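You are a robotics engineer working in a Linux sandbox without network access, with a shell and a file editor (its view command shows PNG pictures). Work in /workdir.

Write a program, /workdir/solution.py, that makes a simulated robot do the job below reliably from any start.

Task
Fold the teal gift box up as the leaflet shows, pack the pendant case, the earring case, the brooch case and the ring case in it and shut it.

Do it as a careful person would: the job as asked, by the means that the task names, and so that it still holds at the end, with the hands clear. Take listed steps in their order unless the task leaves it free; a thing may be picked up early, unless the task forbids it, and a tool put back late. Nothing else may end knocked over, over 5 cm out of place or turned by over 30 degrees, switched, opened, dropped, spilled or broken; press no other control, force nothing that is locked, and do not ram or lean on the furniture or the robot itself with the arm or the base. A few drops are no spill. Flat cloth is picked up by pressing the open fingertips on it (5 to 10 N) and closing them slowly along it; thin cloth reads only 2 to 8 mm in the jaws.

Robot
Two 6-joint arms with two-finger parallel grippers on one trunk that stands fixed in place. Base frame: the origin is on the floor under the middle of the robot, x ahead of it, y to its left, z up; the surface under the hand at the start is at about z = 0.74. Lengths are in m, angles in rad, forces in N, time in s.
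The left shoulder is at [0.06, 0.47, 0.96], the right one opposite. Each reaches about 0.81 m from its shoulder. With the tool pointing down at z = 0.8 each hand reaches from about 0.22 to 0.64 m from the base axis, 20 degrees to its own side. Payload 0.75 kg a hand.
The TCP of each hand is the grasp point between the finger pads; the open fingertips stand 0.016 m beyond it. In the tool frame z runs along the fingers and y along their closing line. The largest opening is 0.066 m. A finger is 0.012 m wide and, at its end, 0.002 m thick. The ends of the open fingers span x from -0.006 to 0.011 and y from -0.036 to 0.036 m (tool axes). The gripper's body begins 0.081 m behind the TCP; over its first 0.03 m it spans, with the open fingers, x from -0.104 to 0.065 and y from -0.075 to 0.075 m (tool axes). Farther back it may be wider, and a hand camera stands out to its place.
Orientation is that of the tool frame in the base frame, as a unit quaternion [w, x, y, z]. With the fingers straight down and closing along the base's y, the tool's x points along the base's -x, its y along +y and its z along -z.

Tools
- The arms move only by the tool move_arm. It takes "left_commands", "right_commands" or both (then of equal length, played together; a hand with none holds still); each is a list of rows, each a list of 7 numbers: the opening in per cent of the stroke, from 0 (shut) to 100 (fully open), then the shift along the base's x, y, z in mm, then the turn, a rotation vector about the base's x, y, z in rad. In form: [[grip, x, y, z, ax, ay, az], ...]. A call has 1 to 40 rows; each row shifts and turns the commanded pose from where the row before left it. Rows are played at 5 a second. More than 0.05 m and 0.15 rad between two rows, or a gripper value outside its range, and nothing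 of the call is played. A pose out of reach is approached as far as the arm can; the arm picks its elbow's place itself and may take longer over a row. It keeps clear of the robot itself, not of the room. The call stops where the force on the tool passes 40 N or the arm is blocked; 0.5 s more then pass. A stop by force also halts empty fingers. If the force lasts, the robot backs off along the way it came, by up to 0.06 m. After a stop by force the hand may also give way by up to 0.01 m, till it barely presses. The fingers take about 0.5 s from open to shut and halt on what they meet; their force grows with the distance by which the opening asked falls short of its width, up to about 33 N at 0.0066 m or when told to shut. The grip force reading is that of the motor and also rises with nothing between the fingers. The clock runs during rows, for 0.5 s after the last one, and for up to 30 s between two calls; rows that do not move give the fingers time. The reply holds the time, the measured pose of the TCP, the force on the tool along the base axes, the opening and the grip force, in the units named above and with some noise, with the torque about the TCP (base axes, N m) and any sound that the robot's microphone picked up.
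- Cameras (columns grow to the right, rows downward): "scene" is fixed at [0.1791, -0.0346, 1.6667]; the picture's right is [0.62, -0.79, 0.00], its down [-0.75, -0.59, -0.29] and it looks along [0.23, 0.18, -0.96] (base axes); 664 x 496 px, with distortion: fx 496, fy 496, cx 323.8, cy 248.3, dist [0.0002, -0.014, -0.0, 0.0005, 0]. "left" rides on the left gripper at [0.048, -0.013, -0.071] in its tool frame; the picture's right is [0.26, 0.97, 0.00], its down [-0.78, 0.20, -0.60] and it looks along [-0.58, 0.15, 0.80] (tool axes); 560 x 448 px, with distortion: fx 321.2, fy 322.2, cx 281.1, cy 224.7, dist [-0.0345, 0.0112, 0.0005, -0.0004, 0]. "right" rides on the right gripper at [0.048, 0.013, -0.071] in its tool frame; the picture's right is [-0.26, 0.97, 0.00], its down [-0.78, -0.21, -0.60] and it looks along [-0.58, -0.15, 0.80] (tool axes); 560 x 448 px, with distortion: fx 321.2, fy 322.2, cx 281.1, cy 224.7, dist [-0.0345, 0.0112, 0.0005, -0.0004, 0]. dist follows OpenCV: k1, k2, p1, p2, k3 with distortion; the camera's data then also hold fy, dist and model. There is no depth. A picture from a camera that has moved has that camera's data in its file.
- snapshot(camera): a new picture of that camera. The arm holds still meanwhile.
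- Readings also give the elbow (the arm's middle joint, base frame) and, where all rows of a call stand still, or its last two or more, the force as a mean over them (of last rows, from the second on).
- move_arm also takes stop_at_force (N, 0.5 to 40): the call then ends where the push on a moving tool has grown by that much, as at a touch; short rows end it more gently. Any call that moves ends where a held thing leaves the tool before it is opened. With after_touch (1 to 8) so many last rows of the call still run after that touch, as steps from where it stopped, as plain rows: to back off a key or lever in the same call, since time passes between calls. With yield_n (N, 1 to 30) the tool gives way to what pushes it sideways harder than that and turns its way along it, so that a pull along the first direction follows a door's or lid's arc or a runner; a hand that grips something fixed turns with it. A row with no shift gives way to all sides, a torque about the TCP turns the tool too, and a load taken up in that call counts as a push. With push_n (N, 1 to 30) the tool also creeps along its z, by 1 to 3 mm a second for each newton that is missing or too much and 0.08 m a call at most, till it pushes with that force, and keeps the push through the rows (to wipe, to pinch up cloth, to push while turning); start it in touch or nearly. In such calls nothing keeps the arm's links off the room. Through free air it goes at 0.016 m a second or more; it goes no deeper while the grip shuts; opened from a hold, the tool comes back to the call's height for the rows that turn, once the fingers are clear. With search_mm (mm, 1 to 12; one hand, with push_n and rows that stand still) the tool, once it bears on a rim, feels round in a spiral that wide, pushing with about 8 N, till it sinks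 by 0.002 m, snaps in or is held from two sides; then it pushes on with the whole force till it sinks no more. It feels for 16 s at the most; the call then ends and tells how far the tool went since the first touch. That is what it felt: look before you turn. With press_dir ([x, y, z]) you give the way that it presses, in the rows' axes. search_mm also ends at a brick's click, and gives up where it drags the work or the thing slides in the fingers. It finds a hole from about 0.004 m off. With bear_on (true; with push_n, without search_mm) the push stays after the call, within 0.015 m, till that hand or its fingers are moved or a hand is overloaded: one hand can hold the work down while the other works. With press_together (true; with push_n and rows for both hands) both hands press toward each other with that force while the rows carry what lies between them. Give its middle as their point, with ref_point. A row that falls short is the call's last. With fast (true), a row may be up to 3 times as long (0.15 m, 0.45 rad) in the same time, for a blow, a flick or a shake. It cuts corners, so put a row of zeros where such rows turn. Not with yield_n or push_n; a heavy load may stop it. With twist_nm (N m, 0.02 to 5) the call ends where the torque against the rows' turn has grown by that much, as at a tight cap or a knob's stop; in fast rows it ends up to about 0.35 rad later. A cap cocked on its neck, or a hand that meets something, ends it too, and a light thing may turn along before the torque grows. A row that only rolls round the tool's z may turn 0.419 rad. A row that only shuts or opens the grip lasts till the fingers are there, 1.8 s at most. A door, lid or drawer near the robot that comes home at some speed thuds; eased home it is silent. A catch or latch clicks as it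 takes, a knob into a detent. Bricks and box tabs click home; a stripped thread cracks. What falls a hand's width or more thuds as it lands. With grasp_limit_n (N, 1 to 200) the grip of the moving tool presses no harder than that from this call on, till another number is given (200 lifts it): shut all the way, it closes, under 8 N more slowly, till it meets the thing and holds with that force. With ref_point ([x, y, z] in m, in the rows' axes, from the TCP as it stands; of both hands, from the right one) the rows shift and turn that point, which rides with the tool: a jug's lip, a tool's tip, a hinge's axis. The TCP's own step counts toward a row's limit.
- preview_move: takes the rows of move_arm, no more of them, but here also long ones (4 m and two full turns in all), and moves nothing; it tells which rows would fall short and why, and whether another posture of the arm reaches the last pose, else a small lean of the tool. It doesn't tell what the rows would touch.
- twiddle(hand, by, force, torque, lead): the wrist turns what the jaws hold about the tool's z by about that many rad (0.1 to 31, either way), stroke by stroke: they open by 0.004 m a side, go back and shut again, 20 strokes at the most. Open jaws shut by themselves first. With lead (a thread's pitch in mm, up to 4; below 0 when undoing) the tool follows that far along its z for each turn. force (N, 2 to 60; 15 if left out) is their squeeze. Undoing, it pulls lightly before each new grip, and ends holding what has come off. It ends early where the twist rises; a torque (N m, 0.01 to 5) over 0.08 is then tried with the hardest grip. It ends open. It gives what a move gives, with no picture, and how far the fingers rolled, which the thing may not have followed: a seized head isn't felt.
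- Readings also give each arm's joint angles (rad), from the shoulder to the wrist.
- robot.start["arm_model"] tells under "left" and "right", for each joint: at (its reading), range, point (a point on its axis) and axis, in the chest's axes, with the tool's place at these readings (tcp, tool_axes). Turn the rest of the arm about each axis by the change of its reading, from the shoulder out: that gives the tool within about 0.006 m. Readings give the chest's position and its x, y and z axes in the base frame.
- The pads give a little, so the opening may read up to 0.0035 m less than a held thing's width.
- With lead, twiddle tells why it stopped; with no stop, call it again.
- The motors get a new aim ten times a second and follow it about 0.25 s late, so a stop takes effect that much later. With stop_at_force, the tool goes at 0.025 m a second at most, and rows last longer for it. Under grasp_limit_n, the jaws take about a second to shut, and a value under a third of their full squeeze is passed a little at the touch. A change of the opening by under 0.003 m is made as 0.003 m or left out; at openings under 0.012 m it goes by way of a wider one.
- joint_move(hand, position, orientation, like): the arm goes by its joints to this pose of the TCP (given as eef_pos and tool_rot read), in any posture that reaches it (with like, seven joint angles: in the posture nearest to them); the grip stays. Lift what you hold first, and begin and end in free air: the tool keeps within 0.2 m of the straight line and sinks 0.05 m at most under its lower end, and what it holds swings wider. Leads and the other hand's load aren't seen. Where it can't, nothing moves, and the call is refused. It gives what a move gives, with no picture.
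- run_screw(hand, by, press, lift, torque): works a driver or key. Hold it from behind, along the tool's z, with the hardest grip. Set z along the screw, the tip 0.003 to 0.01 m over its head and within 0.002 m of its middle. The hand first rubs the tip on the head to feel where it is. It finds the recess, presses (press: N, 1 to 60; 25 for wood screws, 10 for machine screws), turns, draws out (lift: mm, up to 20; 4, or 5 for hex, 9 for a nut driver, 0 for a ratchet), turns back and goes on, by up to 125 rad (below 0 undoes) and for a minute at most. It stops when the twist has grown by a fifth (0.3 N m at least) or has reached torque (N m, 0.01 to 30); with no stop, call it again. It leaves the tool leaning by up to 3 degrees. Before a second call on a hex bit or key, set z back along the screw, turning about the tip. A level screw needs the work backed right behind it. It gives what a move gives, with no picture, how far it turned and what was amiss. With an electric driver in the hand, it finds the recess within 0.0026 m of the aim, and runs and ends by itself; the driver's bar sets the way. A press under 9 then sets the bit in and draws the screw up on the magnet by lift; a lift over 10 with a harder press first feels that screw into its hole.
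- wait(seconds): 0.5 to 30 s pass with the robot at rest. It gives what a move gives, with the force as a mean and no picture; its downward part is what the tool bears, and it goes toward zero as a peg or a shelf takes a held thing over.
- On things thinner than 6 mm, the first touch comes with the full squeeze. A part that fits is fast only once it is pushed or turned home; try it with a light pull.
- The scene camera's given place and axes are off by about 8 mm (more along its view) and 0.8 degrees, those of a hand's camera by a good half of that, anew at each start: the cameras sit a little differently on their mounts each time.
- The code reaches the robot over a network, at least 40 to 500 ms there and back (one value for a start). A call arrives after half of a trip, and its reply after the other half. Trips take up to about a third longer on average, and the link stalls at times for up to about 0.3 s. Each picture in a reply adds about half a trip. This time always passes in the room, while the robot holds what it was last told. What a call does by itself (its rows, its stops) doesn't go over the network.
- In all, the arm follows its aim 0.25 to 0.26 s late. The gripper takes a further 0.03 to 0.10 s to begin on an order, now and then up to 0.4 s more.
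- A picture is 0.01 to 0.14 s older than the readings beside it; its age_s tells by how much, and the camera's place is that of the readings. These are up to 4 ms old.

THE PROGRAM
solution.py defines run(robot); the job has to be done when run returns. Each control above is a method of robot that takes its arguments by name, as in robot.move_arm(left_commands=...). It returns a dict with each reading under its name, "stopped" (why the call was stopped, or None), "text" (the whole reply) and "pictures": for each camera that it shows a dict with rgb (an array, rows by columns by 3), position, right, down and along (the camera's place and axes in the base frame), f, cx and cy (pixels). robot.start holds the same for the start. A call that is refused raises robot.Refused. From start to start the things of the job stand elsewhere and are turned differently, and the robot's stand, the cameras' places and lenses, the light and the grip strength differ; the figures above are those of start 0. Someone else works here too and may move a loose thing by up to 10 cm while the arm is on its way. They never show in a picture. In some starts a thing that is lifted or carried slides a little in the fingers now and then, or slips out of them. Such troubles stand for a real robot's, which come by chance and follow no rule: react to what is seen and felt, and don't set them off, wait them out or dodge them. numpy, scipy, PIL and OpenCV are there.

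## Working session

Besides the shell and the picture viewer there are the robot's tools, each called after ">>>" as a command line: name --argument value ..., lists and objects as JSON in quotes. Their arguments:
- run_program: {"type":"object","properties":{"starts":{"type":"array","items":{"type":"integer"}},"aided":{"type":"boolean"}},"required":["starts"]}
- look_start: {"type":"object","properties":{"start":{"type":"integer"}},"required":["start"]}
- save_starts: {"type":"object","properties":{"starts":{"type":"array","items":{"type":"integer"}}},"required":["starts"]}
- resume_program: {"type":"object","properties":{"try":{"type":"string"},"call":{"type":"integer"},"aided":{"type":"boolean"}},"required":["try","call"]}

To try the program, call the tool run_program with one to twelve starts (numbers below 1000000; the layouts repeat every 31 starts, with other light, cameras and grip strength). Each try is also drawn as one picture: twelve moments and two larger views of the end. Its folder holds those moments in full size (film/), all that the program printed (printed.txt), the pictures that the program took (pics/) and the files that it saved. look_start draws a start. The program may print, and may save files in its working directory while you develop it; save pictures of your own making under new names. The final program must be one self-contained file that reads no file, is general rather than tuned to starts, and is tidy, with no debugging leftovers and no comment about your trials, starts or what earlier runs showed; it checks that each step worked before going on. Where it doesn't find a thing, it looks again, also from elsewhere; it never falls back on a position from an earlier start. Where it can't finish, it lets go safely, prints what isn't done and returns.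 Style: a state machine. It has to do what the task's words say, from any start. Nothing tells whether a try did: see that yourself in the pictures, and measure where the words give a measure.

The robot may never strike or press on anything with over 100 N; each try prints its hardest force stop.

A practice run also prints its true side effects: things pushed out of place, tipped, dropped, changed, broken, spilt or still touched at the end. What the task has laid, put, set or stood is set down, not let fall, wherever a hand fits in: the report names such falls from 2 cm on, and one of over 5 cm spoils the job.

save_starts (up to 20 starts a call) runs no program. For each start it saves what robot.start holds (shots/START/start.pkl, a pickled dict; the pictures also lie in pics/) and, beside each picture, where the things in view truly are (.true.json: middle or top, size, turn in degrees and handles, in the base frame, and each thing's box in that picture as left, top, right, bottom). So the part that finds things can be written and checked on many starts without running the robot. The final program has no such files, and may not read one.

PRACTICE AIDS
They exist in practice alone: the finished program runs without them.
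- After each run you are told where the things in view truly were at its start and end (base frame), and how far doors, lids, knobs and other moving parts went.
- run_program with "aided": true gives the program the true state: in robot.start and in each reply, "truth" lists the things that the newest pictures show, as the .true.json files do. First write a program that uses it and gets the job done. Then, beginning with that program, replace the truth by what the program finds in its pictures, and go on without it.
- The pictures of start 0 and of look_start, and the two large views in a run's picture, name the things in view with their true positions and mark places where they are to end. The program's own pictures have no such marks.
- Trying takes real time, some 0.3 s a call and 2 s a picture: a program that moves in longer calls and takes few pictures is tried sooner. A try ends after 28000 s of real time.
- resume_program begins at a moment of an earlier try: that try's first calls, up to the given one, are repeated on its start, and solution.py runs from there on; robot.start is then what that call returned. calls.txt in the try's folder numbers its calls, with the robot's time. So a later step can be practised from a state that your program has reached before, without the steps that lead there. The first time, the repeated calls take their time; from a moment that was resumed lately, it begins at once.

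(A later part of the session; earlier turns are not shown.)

```bash
cd /workdir; cat src/g_steps.py
```

```text
# ---------------------------------------------------------------- folding

HOLD = 15.0                                # how hard the other hand bears on the blank, in N
# How hard a lifting hand bears down, pinches, and pushes toward the hinge, in N.
LIFT_PRESS, LIFT_SQUEEZE, LIFT_THRUST = 22.0, 10.0, 6.0
PITCHES = degrees(0, -15, 15, -30, 30, cost=0.006)
DWELL = 4.0                                # how long a crease is kept bent for it to take its set, in s
CREASED = 30 * DEG                         # the inner wall's crease has been broken if it rests at more than this
# For each kind of panel: how far it is bent, and the least angle at which it has to rest afterwards.
BENDS = {"side": (149, 75), "ear": (152, 72), "front": (80, 25), "wing": (163, 86), "flap": (112, 52), "back": (91, 18)}


def set_after(angle):
    """The angle that a crease springs back to after it was bent this far."""
    return 0.6 * angle - 4 * DEG


def holding(strokes, xs, ys, z=3, wall=None):
    """The holds on a grid of spots (in mm) that stay clear of the card while these strokes fold it."""
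    return holds_on(product(xs, ys, [z]), [key.angles for key in strokes[0].keys], wall) if strokes else []


def holding_sides(strokes, angles):
    """Such holds on the side walls, which an arm reaches from farther off than the floor."""
    holds = []
    for wall in standing_walls(angles)[:2] if strokes else ():
        card = np.concatenate([card_points(key.angles, set(PANELS) - {wall}) for key in strokes[0].keys])
        clamps = choices(partial(clamp_keys, wall), angles, [wall], u=millimetres(0, -25, 25, -49, 49),
                         lean=degrees(0, 10, best=-10), pitch=degrees(0, -22, 22, -42, 42, cost=0.001), flip=FLIPS)
        holds += [hold for hold in clamps if clearance(hold.poses[0], hold.keys[0].opening, card, card) > 4 * MM]
    return holds


def expect(belief, **angles):
    for name, angle in angles.items():
        belief.guess(name, angle, 8 * DEG)


def lifting(crease, angles):
    flat = [name for name in PANELS if angles.get(name, 0.0) < 7 * DEG]
    shift = 35 if kind_of(crease) == "side" else 15
    strokes = choices(partial(lift_keys, crease), angles, flat, u=millimetres(0, -shift, shift),
                      pitch=degrees(0, -15, 15, -30, 30, cost=0.01), flip=FLIPS)
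    return Task(f"lift the {crease}", [crease], strokes, [], lift)


def level(rig, side, stroke):
    """Rock the standing hand till its weight is just passing to the outer finger. Returns the keys with that tilt."""
    hand, flip = rig.hands[side], stroke.make.args[-1]
    tilt, step, bore = 0.0, 1.2 * DEG, set()
    while step > 0.4 * DEG and abs(tilt) < 5 * DEG:
        rig.bear(side, LIFT_PRESS)
        finger = INNER if flip * rig.pose(side)[:3, 0] @ hand.torque > 0.05 else OUTER
        bore.add(finger)
        step /= len(bore)
        tilt += finger * step
        keys = stroke.make(rig.belief.angles(), tilt - 0.15 * DEG)
        follow(rig, side, pushing(keys[2:3], hand.push), 0.025)
    return keys


def lift(rig, plan):
    side, hand, crease = plan.side, rig.hands[plan.side], plan.task.creases[0]
    make_way(rig, side, rig.belief.box() @ plan.stroke.poses[0])
    keys = reach_for(rig, side, plan.stroke)
    follow(rig, side, keys[1:2])
    rig.settle(side)
    follow(rig, side, keys[2:3] + pushing(keys[2:3], -0.8 * LIFT_PRESS * EZ), 0.025)
    keys = level(rig, side, plan.stroke)
    rig.bear(side, LIFT_PRESS)
    follow(rig, side, pushing(keys[3:4], hand.push), 0.025)
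    if rig.grip(side, 0.0, grasp_limit_n=LIFT_SQUEEZE) > keys[3].opening - 0.012:
        push = np.clip(hand.push[2], -LIFT_PRESS - 6, -LIFT_PRESS + 1) * EZ - LIFT_THRUST * fold_frame(crease, {})[:3, 0]
        follow(rig, side, pushing(shut_on(keys[3:-2]), push), 0.03)
    rig.grip(side, hand.width + 3.5 * MM, grasp_limit_n=200)
    follow(rig, side, keys[-2:], 0.04)
    rig.belief.disturb(6 * MM)
    expect(rig.belief, **{crease: 15 * DEG})


def sweeping(creases, angles):
    crease, kind = creases[0], kind_of(creases[0])
    shift, away = 30 if kind in ("side", "front") else 15, np.sign(PANELS[crease].axis[1])
    strokes = choices(partial(sweep_keys, creases, BENDS[kind][0] * DEG), angles, creases,
                      u=millimetres(0, -shift, shift), lean=degrees(22, 32, best=28), pitch=PITCHES, flip=FLIPS)
    spots = {"side": (away * np.array([58, 25]), (0, -42, 42, -85, 85)), "front": ((0, -40, 40), (0, 40)),
             "wing": (away * np.array([50, 10]), (150, 180, 210)), "flap": ((0, -30, 30), (120, 140))}[kind]
    holds = holding(strokes, *spots) + (holding_sides(strokes, angles) if kind == "front" else [])
    return Task(f"fold the {crease} up", list(creases[::2]), strokes, [holds], sweep)


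def sweep(rig, plan):
    side, crease = plan.side, plan.task.creases[0]
    press(rig, OTHER[side], plan.holds[0], HOLD)
    keys = reach_for(rig, side, plan.stroke)
    rest = set_after(keys[-1].angles[crease])
    follow(rig, side, [keys[1]._replace(pose=shifted(keys[1].pose, 5 * MM * EZ))])
    rig.settle(side)
    follow_held(rig, side, keys[1:], 0.04)
    rig.wait(DWELL)
    follow_held(rig, side, pushing([key for key in keys[:1:-1] if key.angles[crease] > rest - 15 * DEG], NO_PUSH), 0.06)
    rig.back_off(side, 0.045)
    unpress(rig, OTHER[side])
    expect(rig.belief, **{crease: rest})
    for name in borne_by([crease]):
        rig.belief.loosen(name, 5 * DEG)


def twisting(ear, angles):
    strokes = choices(partial(ear_keys, ear, BENDS["ear"][0] * DEG), angles, [ear, PANELS[ear].parent],
                      pitch=degrees(0, -15, 15), flip=FLIPS)
    holds = holding(strokes, (0, -62, 62), (-135, -88, 0, 88, 130)) + holding_sides(strokes, angles)
    return Task(f"fold the {ear} in", [ear], strokes, [holds], partial(bend, 12.0, HOLD, DWELL))


def righting(wall, angles):
    strokes = choices(partial(wall_keys, wall), angles, [wall], u=millimetres(0, -20, 20),
                      pitch=degrees(0, -25, 25, -45, 45), flip=FLIPS)
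    return Task(f"stand the {wall} upright", [wall], strokes, [], partial(bend, 18.0, 0.0, DWELL))


def crimping(angles):
    strokes = choices(crimp_keys, angles, ROLL, u=millimetres(0, -30, 30), pitch=PITCHES, flip=FLIPS)
    return Task("crease the inner wall", ["inner", "front"], strokes, [], partial(bend, 200.0, 0.0, DWELL))


def raising(angles):
    wings = ["left wing", "right wing"]
    strokes = choices(back_keys, angles, wings, wing=dict.fromkeys(wings, 0.0), along=millimetres(155, 170, best=170),
                      lean=degrees(0, 15), share={0.3: 0.05, 0.5: 0.0}, flip=FLIPS)
    holds = holding(strokes, (0, -45, 45), [-28]) + holding(strokes, (0, -55, 55), RIM[1:2], RIM[2], "front")
    return Task("raise the back wall", ["back"], strokes, [holds], partial(bend, 8.0, 22.0, 0.5))


def bend(squeeze, force, dwell, rig, plan):
    """Take a panel by its faces, carry it through the stroke and back to where its crease will rest, and let go."""
    side, crease = plan.side, plan.task.creases[0]
    if plan.holds:
        press(rig, OTHER[side], plan.holds[0], force)
    else:
        make_way(rig, side, rig.belief.box() @ plan.stroke.poses[0])
    keys = reach_for(rig, side, plan.stroke)
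    turning = np.argmax([key.angles[crease] for key in keys]) + 1
    follow(rig, side, keys[:2])
    if rig.grip(side, 0.0, grasp_limit_n=squeeze) > 7 * MM:
        raise Trouble(f"the fingers did not close on the {crease}")
    follow(rig, side, shut_on(keys[2:turning]), 0.06)
    rig.wait(dwell)
    follow(rig, side, shut_on(keys[turning:]), 0.08)
    rig.grip(side, keys[0].opening, grasp_limit_n=200)
    rig.back_off(side, 0.04)
    if plan.holds:
        unpress(rig, OTHER[side])
    rig.belief.disturb(3 * MM)
    expect(rig.belief, **{name: keys[-1].angles[name] for name in plan.task.creases})


def rolling(angles):
    ears = ["left front ear", "right front ear"]
    strokes = choices(roll_keys, angles, [*ROLL, *ears], u=millimetres(0, -15, 15, -30, 30), lean=degrees(32, best=32),
                      pitch=PITCHES, flip=FLIPS)
    on_top = holds_on(product((-68, 68), [-60], [46.5]), [strokes[0].keys[-1].angles], "front") if strokes else []
    holds = holding(strokes, (0, -25, 25), [48]) + holding_sides(strokes, angles)
    return Task("fold the inner wall down", ["front", "inner"], strokes, [holds, on_top], roll)


def roll(rig, plan):
    """Roll the front over its ears, pinch it and latch it; if it does not latch, let it unroll gently."""
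    side, other, belief = plan.side, OTHER[plan.side], rig.belief
    press(rig, other, plan.holds[0], 18.0)
    keys = reach_for(rig, side, plan.stroke)
    follow_held(rig, side, keys[1:7], 0.04)
    follow_held(rig, side, keys[7:], 0.012)
    if pinch(rig, side) and latch(rig, side, plan.holds[1]):
        rig.grip(side, FORK)
        rig.back_off(side, 0.05)
        belief.lock_front()
    else:
        if not rig.holder:
            press(rig, other, plan.holds[0], 18.0, look=False)
        follow(rig, side, pushing(keys[::-1], NO_PUSH), 0.06)
        expect(belief, front=52 * DEG, top=25 * DEG, inner=68 * DEG)
    unpress(rig, other)
    belief.disturb(5 * MM)


def pinch(rig, side):
    """Squeeze the rolled wall flat; each time the fingers ease off they sink to a better hold. Returns if it is."""
    for _ in range(5):
        width = rig.grip(side, 0.0)
        if width < 10 * MM:
            return True
        rig.grip(side, width + 5 * MM)
    return False


def latch(rig, side, hold):
    """The other hand presses on the wall top while this one pinches by fits. Returns whether the tabs clicked home."""
    other, rig.sounds = OTHER[side], ""
    expect(rig.belief, front=SQUARE, top=58 * DEG, inner=122 * DEG)
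    unpress(rig, other)
    press(rig, other, hold, 24.0, look=False)
    for force in (24, 24, 27, 27, 30, 30, 30):
        rig.bear(other, force)
        rig.grip(side, 13 * MM)
        rig.grip(side, 0.0)
        if rig.sounds.count("click") >= 2:
            return True
    unpress(rig, other)
    return False


def step_for(crease, angles):
    """What has to be done next to a crease, as a maker of that task; None if it is folded."""
    kind, angle = kind_of(crease), angles[crease]
    creases = ROLL if kind == "front" else (crease,)
    raised = sum(angles[name] for name in creases)
    if kind == "front" and angles["inner"] > CREASED and raised > 65 * DEG:
        return None if is_latched(angles) else partial(rolling, angles)
    if angle >= BENDS[kind][1] * DEG:
        return partial(crimping, angles) if kind == "front" else None
    if kind == "side" and any(angles[ear] > 30 * DEG for ear in borne_by([crease])[1:]):
        return None if is_latched(angles) else partial(righting, crease, angles)
    if kind == "ear":
        return partial(twisting, crease, angles)
    if kind == "back":
        return partial(raising, angles)
    return partial(lifting, creases[-1], angles) if raised < 6 * DEG else partial(sweeping, creases, angles)


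FOLDS = [("left side", "right side"), ("left front ear", "right front ear", "left back ear", "right back ear"),
         ("front",), ("left wing", "right wing", "flap"), ("back",)]


def folding_steps(angles):
    """The steps that are open in the first stage of the folding that is not done."""
    for stage in FOLDS:
        steps = [step for step in (step_for(crease, angles) for crease in stage) if step]
        if steps:
            return steps
    return []


# ---------------------------------------------------------------- packing

def spot_cases(rig, picture, names, reach=0.14, least=0.8):
    """Look for cases near where they were last seen, and note where they are. Returns the names of those found."""
    belief, room, found = rig.belief, rig.room, []
    for name in names:
        last = place_of(belief.box() @ belief.packed[name]) if name in belief.packed else room.cases.get(name)
        place, score = find_case(belief, picture, name, *(((0.4, -0.05), 0.36) if last is None else (last, reach)))
        if score > (0.88 if last is None else least):
            period = SQUARE if CASES[name][0] == CASES[name][1] else np.pi
            place[2] -= 0 if last is None else period * np.round((place[2] - last[2]) / period)
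            in_box = inverse(belief.box()) @ placed(place)
            belief.packed.pop(name, None)
            if lies_inside(name, in_box):
                belief.packed[name] = in_box
            else:
                room.cases[name] = place
            found.append(name)
    room.measure()
    return found


def locate(rig, name):
    """Find a case, and note where the other loose ones lie."""
    loose = [other for other in CASES if other not in rig.belief.packed or other == name]
    if name in spot_cases(rig, overlook(rig), loose):
        return
    for near in (rig.room.cases.get(name, (0.42, -0.14)), rig.belief["place"]):
        for picture in views_of(rig, np.r_[near[:2], TABLE_Z], ("right", "left"), (0, 25)):
            rig.belief.packed.pop(name, None)
            rig.room.cases[name] = np.r_[near[:2], 0.0]
            if name in spot_cases(rig, picture, [name], 0.2):
                return
    raise Trouble(f"the {name} is not to be seen")


class Transfer(Stroke):
    """One way to pack a case: how the fingers come down round it, how they hold it, and where it goes."""

    def __init__(self, pick, grasp, slot, *how):
        super().__init__(partial(setting_keys, slot, grasp), *how)
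        self.pick, self.grasp, self.slot = pick, grasp, slot


def free_slots(name, packed):
    """The frames for a case in the free quarters of the box: near its middle, but clear of these points."""
    half, slots = CASES[name], []
    shifts = np.array(list(product((0, 4, 8, 12, 16), (0, 2, 4)))) * MM
    for quarter in product((-1, 1), repeat=2):
        spots = INSIDE_MIDDLE + quarter * (shifts + (half[0] + 7 * MM, 23.5 * MM))
        gaps = (abs(packed[:, :2] - spots[:, None]) - half).max(axis=2)
        beside = np.where(packed[:, 1] * quarter[1] > 0.01, gaps, np.inf).min(axis=1, initial=0.014)
        gaps = gaps.min(axis=1, initial=7 * MM)
        merit = np.where(abs(spots[:, 0]) + half[0] < INSIDE[0] - 7 * MM, gaps + beside - 0.2 * shifts.sum(axis=1), -1)
        if gaps[merit.argmax()] > 2 * MM:
            slots += [frame(turn(yaw * EZ), (*spots[merit.argmax()], 0))
                      for yaw in np.arange(0, 4, 1 if half[0] == half[1] else 2) * SQUARE]
    return slots


def packing(rig, name):
    belief, angles, case = rig.belief, rig.belief.angles(), placed(rig.room.cases[name])
    packed = np.reshape([case_points(other, at) for other, at in belief.packed.items()], (-1, 3))
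    in_box, slots = np.r_[card_points(angles, CREASES), packed], free_slots(name, packed)
    around = np.concatenate([carry(belief.box(), in_box)] + [
        case_points(other, placed(at)) for other, at in rig.room.cases.items() if other not in (name, *belief.packed)])
    strokes = []
    pitches, skews = degrees(0, -15, 15, -28, 28, -40, 40), degrees(0, -22, 22, cost=0.01)
    for axis, pitch, skew, flip in product((0, 1), pitches, skews, FLIPS):
        grasp = grasp_key(name, axis, pitch, flip)
        needed = grasp.opening / np.cos(skew) + 0.015 * abs(np.tan(skew))
        pick = Key(frame(turn(skew * EZ)) @ grasp.pose, min(needed + 7 * MM, STROKE))
        pose = case @ pick.pose
        sides = [side for side in SIDES if rig.hands[side].chain.room(rig.solve(side, pose)) > 0.1]
        if (sides and needed < STROKE and rig.room.hand_fits(hand_corners(pose, 0)[:8 * len(PALM)])
                and clearance(pose, pick.opening, around, around) > 0):
            strokes += [Transfer(pick, grasp, slot, angles, pitches[pitch] + skews[skew], sides) for slot in slots
                        if clearance(slot @ grasp.pose, grasp.opening, in_box, in_box) > -0.5 * MM]
    return Task(f"pack the {name}", [], strokes, [], partial(pack, name))


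def pack(name, rig, plan):
    side, belief, before = plan.side, rig.belief, rig.room.cases[name]
    pick, grasp = plan.stroke.pick, plan.stroke.grasp

    def over_case(height):
        return rig.within_reach(side, shifted(placed(rig.room.cases[name]) @ pick.pose, height * EZ))

    park(rig, OTHER[side])
    rig.travel(side, over_case(0.06), STROKE)
    if not spot_cases(rig, rig.picture(side), [name], 0.02, 0.42) or abs(rig.room.cases[name][2] - before[2]) > 0.3:
        raise Trouble(f"the {name} has moved")
    rig.move(side, Key(over_case(0.022), pick.opening))
    rig.settle(side)
    rig.move(side, over_case(0), speed=0.04)
    if abs(rig.grip(side, 0.0) - grasp.opening + 7.5 * MM) > 4.5 * MM:
        raise Trouble(f"the fingers missed the {name}")
    try:
        keys, belief.loaded = shut_on(plan.stroke.keys), side
        rig.travel(side, rig.within_reach(side, belief.box() @ keys[0].pose), margin=0.018)
        confirm(rig, side)
        follow(rig, side, keys[:1])
        rig.settle(side)
        follow(rig, side, keys[1:] + [keys[-1]._replace(push=-3 * EZ)], 0.04)
    except Trouble:
        if rig.hands[side].width > grasp.opening / 2:
            rig.travel(side, over_case(0), margin=0.018)
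        raise
    finally:
        belief.loaded = None
    rig.move(side, Key(rig.aim(side), 0.0))
    rig.grip(side, grasp.opening)
    follow(rig, side, plan.stroke.keys[::-1])
    belief.packed[name] = plan.stroke.slot
    check_packed(rig, side, list(CASES)[::-1] if len(belief.packed) == len(CASES) else [name])


def check_packed(rig, side, names):
    """See these cases in the box; one that does not show there counts as loose again."""
    belief = rig.belief
    while names:
        name = names[0]
        for picture in views_of(rig, (belief.box() @ belief.packed[name])[:3, 3], (side, OTHER[side]), (0, 25)):
            found = spot_cases(rig, picture, names, 0.03, 0.55) if take_in(belief, picture) is not None else []
            names = [other for other in names if other not in found]
            if name in found:
                break
        else:
            del belief.packed[names.pop(0)]


# ---------------------------------------------------------------- shutting

def shutting(angles):
    strokes = choices(lid_keys, angles, COVER, u=millimetres(0), lean=degrees(28, best=28), pitch=PITCHES, flip=FLIPS)
    fronts = choices(front_keys, angles, PANELS, u=millimetres(0), lean=degrees(38, 46, best=40), pitch=PITCHES,
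                     flip=FLIPS)
    return Task("shut the lid", ["lid", "back", "flap"], strokes, [fronts], shut)


def shut(rig, plan):
    """One hand brings the lid over; the other holds the box meanwhile, then folds the flap in behind the front wall."""
    belief, side, front, hold = rig.belief, plan.side, OTHER[plan.side], plan.holds[0]
    press(rig, front, hold, 22.0)
    keys = plan.stroke.make(belief.angles())
    rig.travel(side, belief.box() @ keys[0].pose, keys[0].opening)
    follow(rig, side, keys[1:-2])
    follow(rig, front, [Key(shifted(hold.poses[0], np.array(way) * MM), 0.0) for way in (0, (0, -8, 8), (0, -40, 35))])
    follow(rig, side, keys[-2:], 0.04)
    box, last = belief.box(), keys[-1]
    for name, angle, spread in (("back", SQUARE, 1), ("lid", last.angles["lid"], 4), ("flap", belief.angle("flap"), 4),
                                ("left back ear", SQUARE, 1), ("right back ear", SQUARE, 1)):
        belief.guess(name, angle, spread * DEG)
    belief.disturb(4 * MM)
    take_in(belief, rig.picture(front), searches=[(0.0, 0.0)])
    angles = belief.angles()
    back, lid, flap = (angles[name] for name in COVER)

    def on_flap(lid_angle, flap_angle):
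        return tuck_keys([(back, lid_angle, flap_angle)], *hold.make.args, angles)[0]

    def on_lid(angle, down, forward):
        key = lowered(last, angle + last.angles["lid"] - lid, np.array([0, -forward, -down]))
        return Key(box @ key.pose, key.opening, box[:3, :3] @ key.push)

    def together(key, angle, down):
        rig.move_both({front: on_box(rig, [key]), side: [on_lid(angle, down, key.push[1])]}, 0.025)

    key, out = on_flap(lid, flap), panel_frames(np.eye(4), angles)["flap"][:3, :3] @ -EZ
    follow(rig, front, [Key(shifted(key.pose, way), 0.0) for way in (0.012 * out - 0.02 * EY, 0.006 * out)], 0.06)
    rig.settle(front)
    for i, stage in enumerate(np.linspace((lid, flap), (lid + 3 * DEG, 118 * DEG), 6)):
        key = on_flap(*stage)
        together(key, *((lid, 4) if i < 2 else (lid - 1.5 * DEG, 0)))
    drop = carry(key.pose, TIP)[2] - 48 * MM
    key = key._replace(pose=shifted(key.pose, (0, -0.15 * drop, -drop)), push=key.push - 1.5 * EZ)
    together(key, lid + 0.4 * DEG * drop / MM - 2 * DEG, 0)
    together(key, 80 * DEG, 6)
    together(Key(shifted(key.pose, (0, -0.014, 0.003)), 0.0), 81 * DEG, 8)
    follow(rig, front, [Key(shifted(key.pose, (0, -0.05, 0.035)), 0.0)])
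    rig.move(side, on_lid(88 * DEG, 12, 3), on_lid(93 * DEG, 15, 3), speed=0.02)
    rig.move(side, rig.aim(side), shifted(rig.aim(side), box[:3, :3] @ (0, 0.003, 0.008)), speed=0.02)
    rig.back_off(side, 0.05)
    belief.disturb(4 * MM)
    expect(belief, back=88 * DEG, lid=93 * DEG, flap=87 * DEG)


def is_shut(angles):
    return angles["back"] > 80 * DEG and angles["back"] + angles["lid"] > 175 * DEG
```

```bash
cd /workdir; cat src/h_job.py; cat dev.py
```

```text
# ---------------------------------------------------------------- the job

class Job:
    """The state machine. Each state is a method that returns the next one."""

    TRIES, SETBACKS = 5, 14                    # how often one step is tried, and how many troubles are borne in all

    def __init__(self, robot):
        self.rig = Rig(robot)
        self.plan, self.hauls, self.tries, self.troubles = None, 0, Counter(), []
        self.calibrated, self.tips_seen = False, set()

    def run(self):
        state = self.find
        while state:
            try:
                state = state()
            except (Trouble, self.rig.robot.Refused) as trouble:
                self.troubles.append(str(trouble))
                if state == self.give_up:
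                    break
                state = self.recover if len(self.troubles) < self.SETBACKS else self.give_up
        self.report()

    def find(self):
        """Find the flat blank, and learn from looking at it how the arms and the cameras truly stand."""
        rig, belief = self.rig, self.rig.belief
        pictures = [rig.picture(camera, None if self.troubles else rig.robot.start) for camera in (*SIDES, "scene")]
        for side, picture in zip(SIDES, pictures):
            self.see_tips(picture)
            rig.anchor(side)
        belief.guess("place", find_blank(belief, pictures), [0.02, 0.02, 0.06])
        if not any([belief.fit_box(picture) for picture in pictures]):
            raise Trouble("the blank is not to be seen")
        rig.room.see(belief, pictures[2])
        spot_cases(rig, pictures[2], CASES)
        pictures = []
        for side in SIDES[::-1]:
            for picture in survey(rig, side, 5):
                self.see_tips(picture)
                if take_in(belief, picture) is not None:
                    pictures.append(picture)
        if len(self.tips_seen) < 2 or len(pictures) < 6:
            raise Trouble("the blank and the fingers do not show well enough")
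        for picture in pictures:
            rig.room.see(belief, picture)
        spot_cases(rig, overlook(rig), CASES)
        self.calibrated = True
        return self.choose

    def see_tips(self, picture):
        if picture.camera not in self.tips_seen and self.rig.belief.fit_tips(picture):
            self.tips_seen.add(picture.camera)

    def open_steps(self):
        """The makers of the tasks that may come next."""
        rig, angles = self.rig, self.rig.belief.angles()
        steps = folding_steps(angles)
        loose = [name for name in CASES if name not in rig.belief.packed]
        if steps or is_shut(angles):
            return steps
        if loose:
            locate(rig, loose[0])
            return self.open_steps() if loose[0] in rig.belief.packed else [partial(packing, rig, loose[0])]
        return [partial(shutting, angles)]

    def choose(self):
        """Pick the next step and the way to do it; slide the box first if the arms cannot do it where it lies."""
        steps = self.open_steps()
        if not steps:
            return self.finish
        content = 0.05 if self.hauls == 0 else -1.0
        self.plan, way = plan_any(self.rig, steps, content)
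        if way:
            overlook(self.rig)
            self.plan, way = plan_any(self.rig, steps, content)
        if not way:
            return self.perform
        self.hauls += 1
        if self.hauls > self.TRIES:
            raise Trouble("the box cannot be brought into reach")
        haul(self.rig, way)
        return self.choose

    def perform(self):
        rig, plan, task, self.hauls = self.rig, self.plan, self.plan.task, 0
        self.tries[task.name] += 1
        if self.tries[task.name] > self.TRIES:
            self.troubles.append(f"it did not work to {task.name}")
            return self.give_up
        for side, stroke in [(plan.side, plan.stroke)] + [(OTHER[plan.side], hold) for hold in plan.holds]:
            rig.tried[task.name].append((side, rig.solve(side, rig.belief.box() @ stroke.poses[-1])))
        task.perform(rig, plan)
        return self.check

    def check(self):
        """See what the step has done to the creases; the next choice goes by that."""
        if self.plan.task.creases:
            self.rig.belief.disturb(2 * MM, 3 * DEG)
            self.examine()
        return self.choose

    def examine(self):
        belief, plan = self.rig.belief, self.plan
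        examine(self.rig, [name for name in plan.task.creases if name not in belief.locked], plan.side)
        if is_latched(belief.angles()):
            belief.lock_front()

    def let_go(self):
        """Open the fingers and draw them off, the box being held down meanwhile if it was."""
        rig, holder = self.rig, self.rig.holder
        for side in SIDES:
            rig.anchor(side)
        if holder:
            rig.move(holder, Key(rig.aim(holder), 0.0, -HOLD * EZ))
        for side, hand in rig.hands.items():
            if side != holder and gap(rig.aim(side), parking(side))[0] > 0.02:
                rig.grip(side, min(hand.width + 0.026, STROKE), grasp_limit_n=200)
                rig.back_off(side, 0.06)
        if holder:
            unpress(rig, holder)
        park(rig, *SIDES)
        for side in SIDES:
            rig.anchor(side)

    def recover(self):
        """Get the hands clear and see afresh how things stand."""
        self.let_go()
        if not self.calibrated:
            return self.find
        self.rig.belief.disturb(8 * MM, 7 * DEG)
        overlook(self.rig)
        if self.plan:
            self.examine()
        return self.choose

    def finish(self):
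        park(self.rig, *SIDES)

    def give_up(self):
        self.let_go()

    def report(self):
        angles = self.rig.belief.angles()
        undone = ["folding the box"] * bool(folding_steps(angles))
        undone += [f"packing the {name}" for name in CASES if name not in self.rig.belief.packed]
        undone += ["shutting the lid"] * (not is_shut(angles))
        reason = "".join(f" ({trouble})" for trouble in self.troubles[-1:])
        print(f"Not done: {', '.join(undone)}{reason}." if undone else "The box is folded, packed and shut.")


def run(robot):
    Job(robot).run()


# ======================================================= dev harness
import pickle, os, time, traceback
np.set_printoptions(precision=1, suppress=True, linewidth=220)
RESUME = None; THEN = None; STOP = None; SPLIT = (); PICS = True
def say(*a):
    open('log.txt', 'a').write(' '.join(str(x) for x in a) + '\n')
SHORT = {'left side': 'Ls', 'right side': 'Rs', 'left front ear': 'LF', 'right front ear': 'RF', 'left back ear': 'LB', 'right back ear': 'RB',
         'front': 'fr', 'top': 'top', 'inner': 'in', 'back': 'bk', 'lid': 'lid', 'left wing': 'Lw', 'right wing': 'Rw', 'flap': 'flap'}
THEIRS = {'front': 'front wall', 'top': 'wall top', 'inner': 'inner wall', 'back': 'back wall', 'flap': 'lid flap', 'left wing': 'left lid wing', 'right wing': 'right lid wing'}
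class Recorder:
    def __init__(s, robot):
        s.r = robot; s.start = robot.start; s.Refused = robot.Refused; s.n = 0; s.calls = []; s.truth = {}; s.fresh = set(); s.note(robot.start); s.last = robot.start
    def note(s, r):
        if r.get('truth'):
            t = r['truth']; t = t['things'] if isinstance(t, dict) else t
            s.fresh = {x['name'] for x in t}
            for x in t: s.truth[x['name']] = x
    def __getattr__(s, name):
        f = getattr(s.r, name)
        def call(**kw):
            s.n += 1
            r = f(**kw); s.note(r)
            if 'clock' in r: s.last = r
            ex = [l for l in r['text'].split('\n') if not l.startswith(('stops so far', 'clock', 'left_', 'right_', 'chest', 'left joints', 'right joints'))]
            if name != 'snapshot' and (r.get('stopped') or ex): say('   !', s.n, name, (r.get('stopped') or '')[:70] or ex)
            s.calls.append((s.n, name, kw, {k: v for k, v in r.items() if k not in ('pictures', 'text')}))
            return r
        return call
JOB = []
def tang(k):
    R = JOB[0].rig.robot; n = 'teal gift box ' + THEIRS.get(k, k); t = R.truth.get(n)
    return '%.0f%s' % (t['now'], '' if n in R.fresh else '?') if t else '-'
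def focus():
    P = JOB[0].plan
    if not P or not P.task.creases: return []
    c = P.task.creases
    return ['front', 'top', 'inner', 'left side', 'right side', 'left front ear', 'right front ear'] if 'inner' in c else ['back', 'lid', 'flap', 'left wing', 'right wing'] if 'lid' in c else c
def tstate():
    R = JOB[0].rig.robot; b = R.truth.get('teal gift box')
    return ('T %.0f %.0f %.0f y%.0f t%s ' % (*np.array(b['centre']) * 1000, b['yaw'], b['tilt']) if b else '') + ' '.join('%s %s' % (SHORT[k], tang(k)) for k in focus()) if b else ''
def st(rig, side, tag=''):
    h = rig.hands[side]; inv = inverse(rig.belief.box())
    p = carry(inv @ rig.pose(side), TIP) * 1000; a = carry(inv @ rig.aim(side), TIP) * 1000
    say('%3d   %s %s' % (rig.robot.n, tag, side[0]), p.round().astype(int), 'miss', p - a, 'F', (inv[:3, :3] @ h.force).round().astype(int), 'w %.1f' % (h.width * 1000), '|', tstate())
def overlay(B, p, name):
    im = np.ascontiguousarray(p.rgb[..., ::-1].clip(0, 255).astype(np.uint8))
    px, ac, _ = B.box_edges(p, B.hidden(p, B.camera(p), 7))
    if len(px):
        off, ok = p.falling_edges(p.teal, px, ac, np.full(len(px), 2.5), 4)
        for u, o, k in zip(px, off, ok): cv2.circle(im, tuple(np.round(u * 16).astype(int)), 14, (0, 255, 255) if k and abs(o) < 1.3 else (0, 0, 255), -1, shift=4)
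    cv2.imwrite(name + '.jpg', im)
SCANS = []
_scan = Belief.scan
def scan(self, p, c):
    r = _scan(self, p, c); SCANS.append(' '.join('%s %.0f(%.0f,%.0f)' % (SHORT[k], a / DEG, 100 * l, 100 * m) for k, (a, l, m) in r.items())); return r
Belief.scan = scan
_take_in = take_in
def take_in(B, p, creases=(), **k):
    SCANS.clear(); r = _take_in(B, p, creases, **k); R = JOB[0].rig.robot
    if PICS: overlay(B, p, 'o%03d' % R.n)
    off = [(SHORT[k], round(B.angle(k) / DEG), tang(k)) for k in SHORT if tang(k) != '-' and tang(k)[-1] != '?' and abs(float(tang(k)) - B.angle(k) / DEG) > 6]
    say('%3d  look' % R.n, p.camera[0], 'ok' if r is not None else 'FAIL', '%d/%d %.2f' % B.quality, 'B %.0f %.0f y%.1f' % tuple(B['place'] * (1000, 1000, 1 / DEG)), ' '.join('%s %.0f' % (SHORT[k], B.angle(k) / DEG) for k in creases), SCANS or '', '|', tstate(), 'OFF %s' % off if off else ''); return r
_find_case = find_case
def find_case(B, p, name, near, reach):
    pl, sc = _find_case(B, p, name, near, reach); R = JOB[0].rig.robot; t = R.truth.get(name)
    say('%3d  case' % R.n, p.camera[0], name[:4], '%.2f' % sc, None if pl is None else pl * (1000, 1000, 1 / DEG), t and (t['centre'], t['yaw'], t['tilt'])); return pl, sc
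def splitting(f, tag):
    def g(rig, side, keys, *a, **k):
        keys = list(keys); P = JOB[0].plan; n = 2 if P and any(s in P.task.name for s in SPLIT) else 999
        for i in range(0, len(keys), n):
            try: f(rig, side, keys[i:i + n], *a, **k)
            finally:
                A = keys[i:i + n][-1].angles
                st(rig, side, tag + (' ' + str([round(A[c] / DEG) for c in (ROLL if 'inner' in P.task.creases else P.task.creases)]) if A and P else ''))
    return g
follow = splitting(follow, 'f'); follow_held = splitting(follow_held, 'h')
_grip = Rig.grip
def grip(rig, side, *a, **k):
    r = _grip(rig, side, *a, **k); st(rig, side, 'grip %s' % k.get('grasp_limit_n', '')); return r
Rig.grip = grip
_bear = Rig.bear
def bear(rig, side, f):
    n = rig.robot.n; _bear(rig, side, f)
    if rig.robot.n > n: st(rig, side, 'bear %s' % f)
Rig.bear = bear
_both = Rig.move_both
def move_both(rig, w, speed):
    r = _both(rig, w, speed); st(rig, list(w)[0], 'both'); return r
Rig.move_both = move_both
_plan_any = plan_any
def plan_any(rig, makers, content):
    t = time.process_time(); P, way = _plan_any(rig, makers, content)
    num = lambda m: [round(float(a), 3) for a in m.args if isinstance(a, (int, float))]
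    say('%3d PLAN %.0fs' % (rig.robot.n, time.process_time() - t), P.task.name, P.side, '%.2f' % P.score, num(P.stroke.make), [(np.round(h.poses[0][:3, 3] * 1000).astype(int).tolist(), num(h.make)) for h in P.holds], len(way) or '', way[-1] * (1000, 1000, 1 / DEG) if way else ''); return P, way
def checkpoint(job):
    rig = job.rig; B = rig.belief
    pickle.dump(dict(n=rig.robot.n, mean=B.mean, cov=B.cov, packed=B.packed, hands={s: {k: v for k, v in vars(h).items() if k != 'chain'} for s, h in rig.hands.items()}, truth=rig.robot.truth, bare=np.packbits(rig.room.bare), cases=rig.room.cases, hauls=job.hauls), open('ck_%d.pkl' % rig.robot.n, 'wb'))
def restore(job, path):
    rig = job.rig; c = pickle.load(open(path, 'rb')); rig.robot.n = c['n']; B = rig.belief; B.mean, B.cov, B.packed = c['mean'], c['cov'], c['packed']
    for s, h in rig.hands.items(): vars(h).update(c['hands'][s])
    rig.robot.truth = {**c['truth'], **rig.robot.truth}; rig.room.bare = np.unpackbits(c['bare'])[:len(rig.room.bare)] > 0; rig.room.cases = c['cases']; rig.room.measure(); job.hauls = c['hauls']; job.calibrated = True
    if B.angle('top') + B.angle('inner') > 160 * DEG: B.lock_front()
class Halt(Exception): pass
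class DevJob(Job):
    def find(self):
        if RESUME and not self.calibrated: restore(self, RESUME); return (lambda: THEN(self)) if THEN else self.choose
        return Job.find(self)
    def choose(self):
        checkpoint(self); say('%3d == choose t=%.0f cpu=%.0f wall=%s' % (self.rig.robot.n, self.rig.robot.last.get('clock', 0), time.process_time(), time.strftime('%H:%M:%S'))); return Job.choose(self)
    def perform(self):
        if STOP and STOP(self): raise Halt(self.plan.task.name)
        return Job.perform(self)
    def recover(self):
        say('%3d TROUBLE' % self.rig.robot.n, self.troubles[-1]); return Job.recover(self)
    def give_up(self):
        say('%3d GIVE UP' % self.rig.robot.n, self.troubles[-1]); return Job.give_up(self)
def run(robot):
    job = DevJob(Recorder(robot)); JOB[:] = [job]
    try: job.run()
    except Halt as e: say('halt before', e)
    except Exception: say(traceback.format_exc()); print(traceback.format_exc()[-600:])
    say('END', job.rig.robot.n, dict((k, v) for k, v in job.tries.items() if v > 1), job.troubles, ' '.join('%s %s' % (v, tang(k)) for k, v in SHORT.items()))
    pickle.dump(job.rig.robot.calls, open('calls.pkl', 'wb'))
```

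```bash
cd /workdir; cat src/d_plan.py
```

```text
# ---------------------------------------------------------------- room for the hands and the box

class Hull:
    """A convex piece of the hand as half-spaces, with points along its edges."""

    def __init__(self, corners):
        hull = ConvexHull(corners)
        planes = np.unique(hull.equations.round(6), axis=0)
        self.normals, self.offsets = planes[:, :3], -planes[:, 3]
        on = abs(corners @ self.normals.T - self.offsets) < 1e-5
        self.points = np.concatenate([
            np.linspace(corners[i], corners[j], int(np.linalg.norm(corners[i] - corners[j]) / (2 * MM)) + 2)
            for i, j in combinations(hull.vertices, 2) if (on[i] & on[j]).sum() >= 2])

    def distance(self, points):
        return (points @ self.normals.T - self.offsets).max(axis=-1)


FINGERS = {s: Hull(finger_hull(s, 0.0)) for s in (1, -1)}
PALM_HULLS = [Hull(part) for part in PALM]
# The hand as balls (x, y, z, radius); those of the fingers move apart with them.
PALM_BALLS = np.array([(0, y, -92, 40) for y in (-50, 0, 50)] + [(0, 0, z, 42) for z in (-140, -190)]
                      + [(-78, 0, -107, 40), (46, 0, -82, 32)]) * MM
FINGER_BALLS = np.array([(4, 2, 6, 11), (2, 7, -14, 18), (0, 14, -45, 27)]) * MM
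BODY_X, BODY_Z = 0.182, 0.836              # the robot's own platform reaches this far and this high
BODY_MARGINS = np.repeat([6, 38, 6, 12], [16, 4, 12, 16]) * MM     # for each corner of a hand; its motor needs more
SIDES = ("left", "right")
OTHER = {"left": "right", "right": "left"}


def finger_points(finger, opening):
    return FINGERS[finger].points + finger * opening / 2 * EY


def hand_balls(pose, opening):
    balls = np.concatenate([PALM_BALLS] + [(FINGER_BALLS + (0, opening / 2, 0, 0)) * (1, s, 1, 1) for s in (1, -1)])
    return np.c_[carry(pose, balls[:, :3]), balls[:, 3]]


def balls_apart(a, b):
    """The least gap between two sets of balls; b may be a stack of such sets."""
    gaps = cdist(a[:, :3], b.reshape(-1, 4)[:, :3]) - a[:, 3:] - b.reshape(-1, 4)[:, 3]
    return gaps.min(axis=0).reshape(b.shape[:-1]).min(axis=-1)


def hand_corners(pose, opening):
    return carry(pose, np.concatenate(PALM + [finger_hull(s, opening)[:8] for s in (1, -1)]))


def from_body(corners):
    """How much room a hand with these corners (or each of many) has to spare from the robot's platform."""
    distances = np.linalg.norm(np.maximum(corners[..., ::2] - (BODY_X, BODY_Z), 0), axis=-1)
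    return (distances - np.resize(BODY_MARGINS, corners.shape[-2])).min(axis=-1)


def card_points(angles, panels=PANELS):
    """Points all over these panels, in the box frame."""
    frames = panel_frames(np.eye(4), angles)
    return np.concatenate([np.empty((0, 3))] + [carry(frames[s.panel], s.cloud) for s in SOLIDS if s.panel in panels])


def clearance(pose, opening, for_palm, for_fingers):
    """The least gap from a hand's palm to one set of points on the card and from its fingers to another."""
    palm, fingers = (carry(inverse(pose), points) for points in (for_palm, for_fingers))
    palm, fingers = palm[palm[:, 2] < -0.05], fingers[(abs(fingers) < 0.08).all(axis=1)]
    gaps = [hull.distance(palm) for hull in PALM_HULLS]
    gaps += [hull.distance(fingers - s * opening / 2 * EY) for s, hull in FINGERS.items()]
    return np.concatenate(gaps).min(initial=0.02) - CARD / 2


class Room:
    """Which of the table is bare, and how high the things on the rest of it may be."""

    CELL, CORNER, SHAPE = 5 * MM, np.array([0.0, -0.7]), (190, 300)
    TALL, BESIDE, LOW = 0.13, 0.05, 0.022
    NEAR_EDGE, FAR = 0.27, 0.6

    def __init__(self):
        self.cells = np.c_[np.indices(self.SHAPE).reshape(2, -1).T * self.CELL + self.CORNER,
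                           np.full(np.prod(self.SHAPE), TABLE_Z)]
        self.bare = np.zeros(len(self.cells), bool)
        self.cases = {}                        # where each case was last seen outside the box
        self.measure()

    def see(self, belief, picture):
        """Any picture can show that the table is bare; only the one from above, that something stands on it."""
        pose = belief.camera(picture)
        pixels, depth = picture.pixels(pose, self.cells)
        seen = (depth > 0.05) & picture.inside(pixels) & ~picture.at(belief.hidden(picture, pose, 6), pixels)
        seen &= ~picture.at(picture.is_teal, pixels)
        colour = np.log(picture.at(picture.rgb, pixels) + 4)
        tint = colour[:, ::2] - colour[:, 1:2]
        card = carry(belief.box(), card_points(belief.angles()))
        near_card = cKDTree(card).query(self.cells, distance_upper_bound=0.05)[0]
        wood = seen & (near_card > 0.015) & (near_card < 0.05) & (tint[:, 0] - tint[:, 1] > 0.3)
        if wood.sum() > 50:
            table = np.linalg.norm(tint - np.median(tint[wood], axis=0), axis=1) < 0.2
            self.bare |= seen & table
            if picture.camera == "scene":
                self.bare &= ~seen | table | (colour.max(axis=1) < np.median(colour[wood, 0]) - 0.6)
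        self.bare |= near_card < 9 * MM
        self.measure()

    def measure(self):
        taken = ~self.bare & (self.cells[:, 0] > self.NEAR_EDGE)
        taken = cv2.morphologyEx(taken.reshape(self.SHAPE).astype(np.uint8), cv2.MORPH_OPEN, np.ones((4, 4), np.uint8))
        heights = np.where(self.cells[:, 0] > self.FAR, self.TALL, self.BESIDE)
        for place in self.cases.values():
            heights[np.linalg.norm(self.cells[:, :2] - place[:2], axis=1) < 0.11] = self.LOW
        self.heights = cv2.dilate(taken * heights.reshape(self.SHAPE), np.ones((5, 5), np.uint8))
        outside, inside = (cv2.distanceTransform(mask, cv2.DIST_L2, 5) for mask in (1 - taken, taken))
        self.distances = (outside - inside) * self.CELL

    def at(self, grid, points):
        index = np.round((points[..., :2] - self.CORNER) / self.CELL).astype(int)
        return grid[np.clip(index[..., 0], 0, self.SHAPE[0] - 1), np.clip(index[..., 1], 0, self.SHAPE[1] - 1)]

    def hand_fits(self, corners):
        """Whether a hand with these corners (or each of many) is clear of the things around and of the robot."""
        height = self.at(self.heights, corners)
        return ((corners[..., 2] > TABLE_Z + height + 0.01) | (height == 0)).all(axis=-1) & (from_body(corners) > 0)


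# ---------------------------------------------------------------- choosing a stroke, an arm and a place
# Strokes are given in the box frame, so that they follow the box when it is seen to have moved.

class Stroke:
    """One way to do a step: make(angles) gives its keys for the creases as they are."""

    def __init__(self, make, angles, cost=0.0, sides=SIDES):
        self.make, self.cost, self.sides = make, cost, sides
        keys = make(angles)
        self.keys = [keys[i] for i in np.unique(np.linspace(0, len(keys) - 1, 7).round().astype(int))]
        self.poses = np.array([key.pose for key in self.keys])
        self.wrists = self.poses[:, :3, 3] - Chain.HAND * self.poses[:, :3, 2]
        self.corners = np.concatenate([hand_corners(key.pose, key.opening) for key in self.keys])
        self.balls = np.array([hand_balls(key.pose, key.opening) for key in self.keys])

    def is_clear(self, touched):
        """Whether the hand keeps off the table and the card; the fingers may touch the named panels."""
        rest = [name for name in PANELS if name not in touched]
        return all(hand_corners(key.pose, 0.0)[:8 * len(PALM), 2].min() > 0.015
                   and clearance(key.pose, key.opening, card_points(key.angles), card_points(key.angles, rest)) > 2 * MM
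                   for key in self.keys)

    def ease(self, rig, side, boxes, tried=()):
        """How well an arm can play the stroke with the box in each of these frames; -inf where it cannot.

        It counts against a posture if it is like one that was tried before.
        """
        chain = rig.hands[side].chain
        q = chain.joints(boxes[:, None] @ self.poses) - rig.belief[side][:6]
        room = chain.room(q).min(axis=1)
        able = (side in self.sides) & (room > 0.08) & (abs(np.diff(q, axis=1)).max(axis=(1, 2), initial=0) < 1.5)
        alike = sum(abs(q[:, -1] - posture).max(axis=1) < 0.3 for hand, posture in tried if hand == side)
        ease = np.where(able, np.minimum(room, 0.4) - self.cost - 0.08 * alike, -np.inf)
        corners = spread_over(boxes[able], self.corners)
        ease[able] -= np.where(rig.room.hand_fits(corners), 15 * np.maximum(0.016 - from_body(corners), 0), np.inf)
        return ease


def pressing(spot, lean, heading, spin, angles):
    """The key at which the shut fingers stand on a spot of the box frame."""
    rot = turn(heading * EZ) @ turn(lean * EY) @ turn(spin * EZ) @ DOWN
    tip = np.r_[finger_hull(1, 0)[:4], finger_hull(-1, 0)[:4]]
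    low = tip[tip @ rot[2] < (tip @ rot[2]).min() + 0.3 * MM].mean(axis=0)
    return [Key(frame(rot, spot - rot @ low), 0.0, angles=angles)]


def lifted(pose, distance):
    """A pose on the way off a hold, which leads up and then back along the fingers."""
    rise = min(distance, 0.018)
    return shifted(pose, rise * EZ - (distance - rise) * pose[:3, 2])


def laid_over(pose, edge):
    """The pose, shifted so that the shut fingers lie across an edge along x, their tips reaching beyond it."""
    pose = shifted(pose, (edge[1] + 6 * MM - carry(pose, finger_hull(1, 0)[:4] * (1, 0, 1))[:, 1].min()) * EY)
    points = carry(pose, np.r_[finger_points(1, 0), finger_points(-1, 0)])
    over = points[abs(points[:, 1] - edge[1]) < MM]
    return shifted(pose, (edge - over[over[:, 2].argmin()]) * (1, 0, 1))


def leaning(wall, spot, lean, heading, spin, angles):
    """The key at which the shut fingers, from outside, lie across a wall's top at a spot of its inner edge."""
    about = frame(np.c_[-PANELS[wall].axis, np.cross(PANELS[wall].axis, EZ), EZ])
    spot = carry(inverse(about), spot)
    return [key._replace(pose=about @ laid_over(key.pose, spot)) for key in pressing(spot, lean, heading, spin, angles)]


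TILTS = [(0, 0), *product((22, 43), range(0, 360, 30))]
RIM = np.array([0, -58.4, 44])             # the inner edge of the latched front wall's top, in mm
RIM_TILTS = list(product((45, 55), range(-150, -29, 15)))


def holds_on(spots, stages, wall=None):
    """Ways to press on one of these spots (in mm), flat or on a wall, that keep clear of the card in these stages."""
    spots = np.array(list(spots)) * MM
    make, tilts = (partial(leaning, wall), RIM_TILTS) if wall else (pressing, TILTS)
    points = np.concatenate([card_points(angles) for angles in stages])
    points = points[points[:, 2] > spots[0, 2] + 3 * MM]
    holds = [Stroke(partial(make, spot, lean * DEG, heading * DEG, spin * DEG), stages[0], lean / 300)
             for spot, (lean, heading), spin in product(spots, tilts, (0, 90, 180, 270))]
    return [hold for hold in holds if hold.corners[:8 * len(PALM), 2].min() > 0.015
            and clearance(hold.poses[0], 0.0, points, points) > 4 * MM]


# A task is one step of the job: the strokes that could do it, the procedure that plays one, and up to two lists of
# holds for the other hand: of the first it needs one all through the stroke, of the second one at its end.
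SPANS = slice(None), slice(-1, None)
Task = namedtuple("Task", "name creases strokes holds perform")
Plan = namedtuple("Plan", "score task side stroke holds index", defaults=(None,) * 5)


def standing_walls(angles):
    walls = [name for name in ("left side", "right side") if 60 * DEG < angles[name] < 110 * DEG]
    return walls + ["front"] if is_latched(angles) else walls


def is_latched(angles):
    return angles["front"] > 78 * DEG and angles["top"] + angles["inner"] > 140 * DEG


class Places:
    """The places to which the box can be slid without touching anything, and the way to each."""

    STEP = np.array([0.015, 0.015, 10 * DEG])

    def __init__(self, rig, margin):
        now, may_turn = rig.belief["place"], standing_walls(rig.belief.angles())
        counts = [np.arange(np.ceil((low - at) / step), (high - at) / step)
                  for low, high, at, step in zip((0.27, -0.05), (0.56, 0.42), now, self.STEP)]
        counts = [np.union1d(steps, [0]) for steps in counts] + [np.arange(-19, 20) if may_turn else [0]]
        cells = np.stack(np.meshgrid(*counts, indexing="ij"), axis=-1)
        self.places, here = now + cells * self.STEP, (cells == 0).all(axis=-1)
        points = card_points(rig.belief.angles())
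        rim = np.concatenate([np.linspace(a, b, int(np.linalg.norm(b - a) / 0.015) + 1, endpoint=False)
                              for hull in [points[ConvexHull(points[:, :2]).vertices]]
                              for a, b in zip(hull, np.roll(hull, -1, axis=0))])
        rim = spread_over(placed(self.places.reshape(-1, 3)), rim)
        space = np.minimum(rig.room.at(rig.room.distances, rim), rim[..., 0] - BODY_X - 6 * MM)
        space = space.min(axis=1).reshape(here.shape)
        self.steps = np.where(here, 0.0, np.inf)
        for step in range(1, here.size):
            free = space >= min(margin, space[here][0] + 3 * MM * (step - 2))
            reached = binary_dilation(np.isfinite(self.steps), np.ones((3, 3, 3))) & free & np.isinf(self.steps)
            if not reached.any():
                break
            self.steps[reached] = step
        self.cells = np.argwhere(np.isfinite(self.steps))
        self.boxes = placed(self.places[tuple(self.cells.T)])
        self.costs = 0.03 * self.steps[tuple(self.cells.T)]

    def way(self, index):
        cell, home, way = self.cells[index], np.argwhere(self.steps == 0)[0], []
        while self.steps[tuple(cell)] > 0:
            way.insert(0, self.places[tuple(cell)])
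            nearer = self.cells[(abs(self.cells - cell).max(axis=1) == 1)
                                & (self.steps[tuple(self.cells.T)] < self.steps[tuple(cell)])]
            aim = cell + (home - cell) / self.steps[tuple(cell)]
            cell = min(nearer, key=lambda near: np.linalg.norm(near - aim))
        return way


def arms_cross(left, right):
    """Whether with the wrists at these points one hand would stand in the way of the other's forearm."""
    crossed = left[..., 1] < right[..., 1] - 0.06
    for side, own, other in (("left", left, right), ("right", right, left)):
        way, apart = unit((Chain(side).shoulder - own)[..., :2]), (other - own)[..., :2]
        along = (apart * way).sum(axis=-1)
        crossed |= (along > 0) & ((apart ** 2).sum(axis=-1) - along ** 2 < 0.085 ** 2)
    return crossed


def crowding(stroke, span, others):
    """The cost of each of some other hands being close to a part of a stroke; infinite where they would touch."""
    apart = balls_apart(np.concatenate(stroke.balls[span]), others)
    return np.where(apart > -0.005, 40 * np.maximum(0.008 - apart, 0), np.inf)


def best_plan(rig, task, boxes, costs=0.0):
    """The best arm, stroke and holds for a task, with the box in one of these frames."""
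    best, tried = Plan(-np.inf), rig.tried[task.name]
    if not (task.strokes and all(task.holds)):
        return best
    balls = [np.array([np.concatenate(hold.balls) for hold in holds]) for holds in task.holds]
    for late in range(1, len(balls)):          # the hand has to come down to this hold beside the other
        above = [hand_balls(shifted(lifted(hold.poses[0], 0.04), 0.02 * EZ), 0) for hold in task.holds[late]]
        balls[late] = np.concatenate([balls[late], above], axis=1)
    wrists = [np.array([hold.wrists[-1:] for hold in holds]) for holds in task.holds]
    crowded = [[crowding(stroke, span, group) for group, span in zip(balls, SPANS)] for stroke in task.strokes]
    for side in SIDES:
        ease = np.array([stroke.ease(rig, side, boxes, tried) for stroke in task.strokes]) - costs
        places = np.argsort(-ease.max(axis=0))[:1500]
        places = places[np.isfinite(ease.max(axis=0)[places])]
        holding = [np.array([hold.ease(rig, OTHER[side], boxes[places], tried) for hold in holds]) for holds in task.holds]
        for stroke, own, rows in zip(task.strokes, ease[:, places], crowded):
            tables = [table - row[:, None] for row, table in zip(rows, holding)]
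            hope = 0.6 * own + 0.4 * np.min([table.max(axis=0) for table in tables] or [own], axis=0)
            for j in np.argsort(-hope)[:200]:
                if hope[j] <= best.score:
                    break
                box, columns = boxes[places[j]], []
                for table, theirs, span in zip(tables, wrists, SPANS):
                    pair = {side: carry(box, stroke.wrists[span]), OTHER[side]: carry(box, theirs)}
                    columns.append(np.where(arms_cross(**pair).any(axis=1), -np.inf, table[:, j]))
                score = 0.6 * own[j] + 0.4 * min([column.max() for column in columns] or [own[j]])
                if score > best.score:
                    best = Plan(score, task, side, stroke,
                                [holds[column.argmax()] for holds, column in zip(task.holds, columns)], places[j])
    return best


def plan_any(rig, makers, content):
    """A plan for one of some tasks, and the way along which to slide the box first if no plan reaches this score."""
    tasks, best = [], Plan(-np.inf)
    for make in makers:
        tasks.append(make())
        best = max(best, best_plan(rig, tasks[-1], rig.belief.box()[None]), key=lambda plan: plan.score)
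        if best.score > content:
            return best, []
    for margin, enough in ((0.012, 0.0), (0.002, -np.inf)):
        places = Places(rig, margin)
        moved = max((best_plan(rig, task, places.boxes, places.costs) for task in tasks), key=lambda plan: plan.score)
        plan, way = (moved, places.way(moved.index)) if moved.score > best.score + 0.06 else (best, [])
        if plan.score > enough:
            return plan, way
    raise Trouble(f"no hand finds a way to {tasks[0].name}")
```

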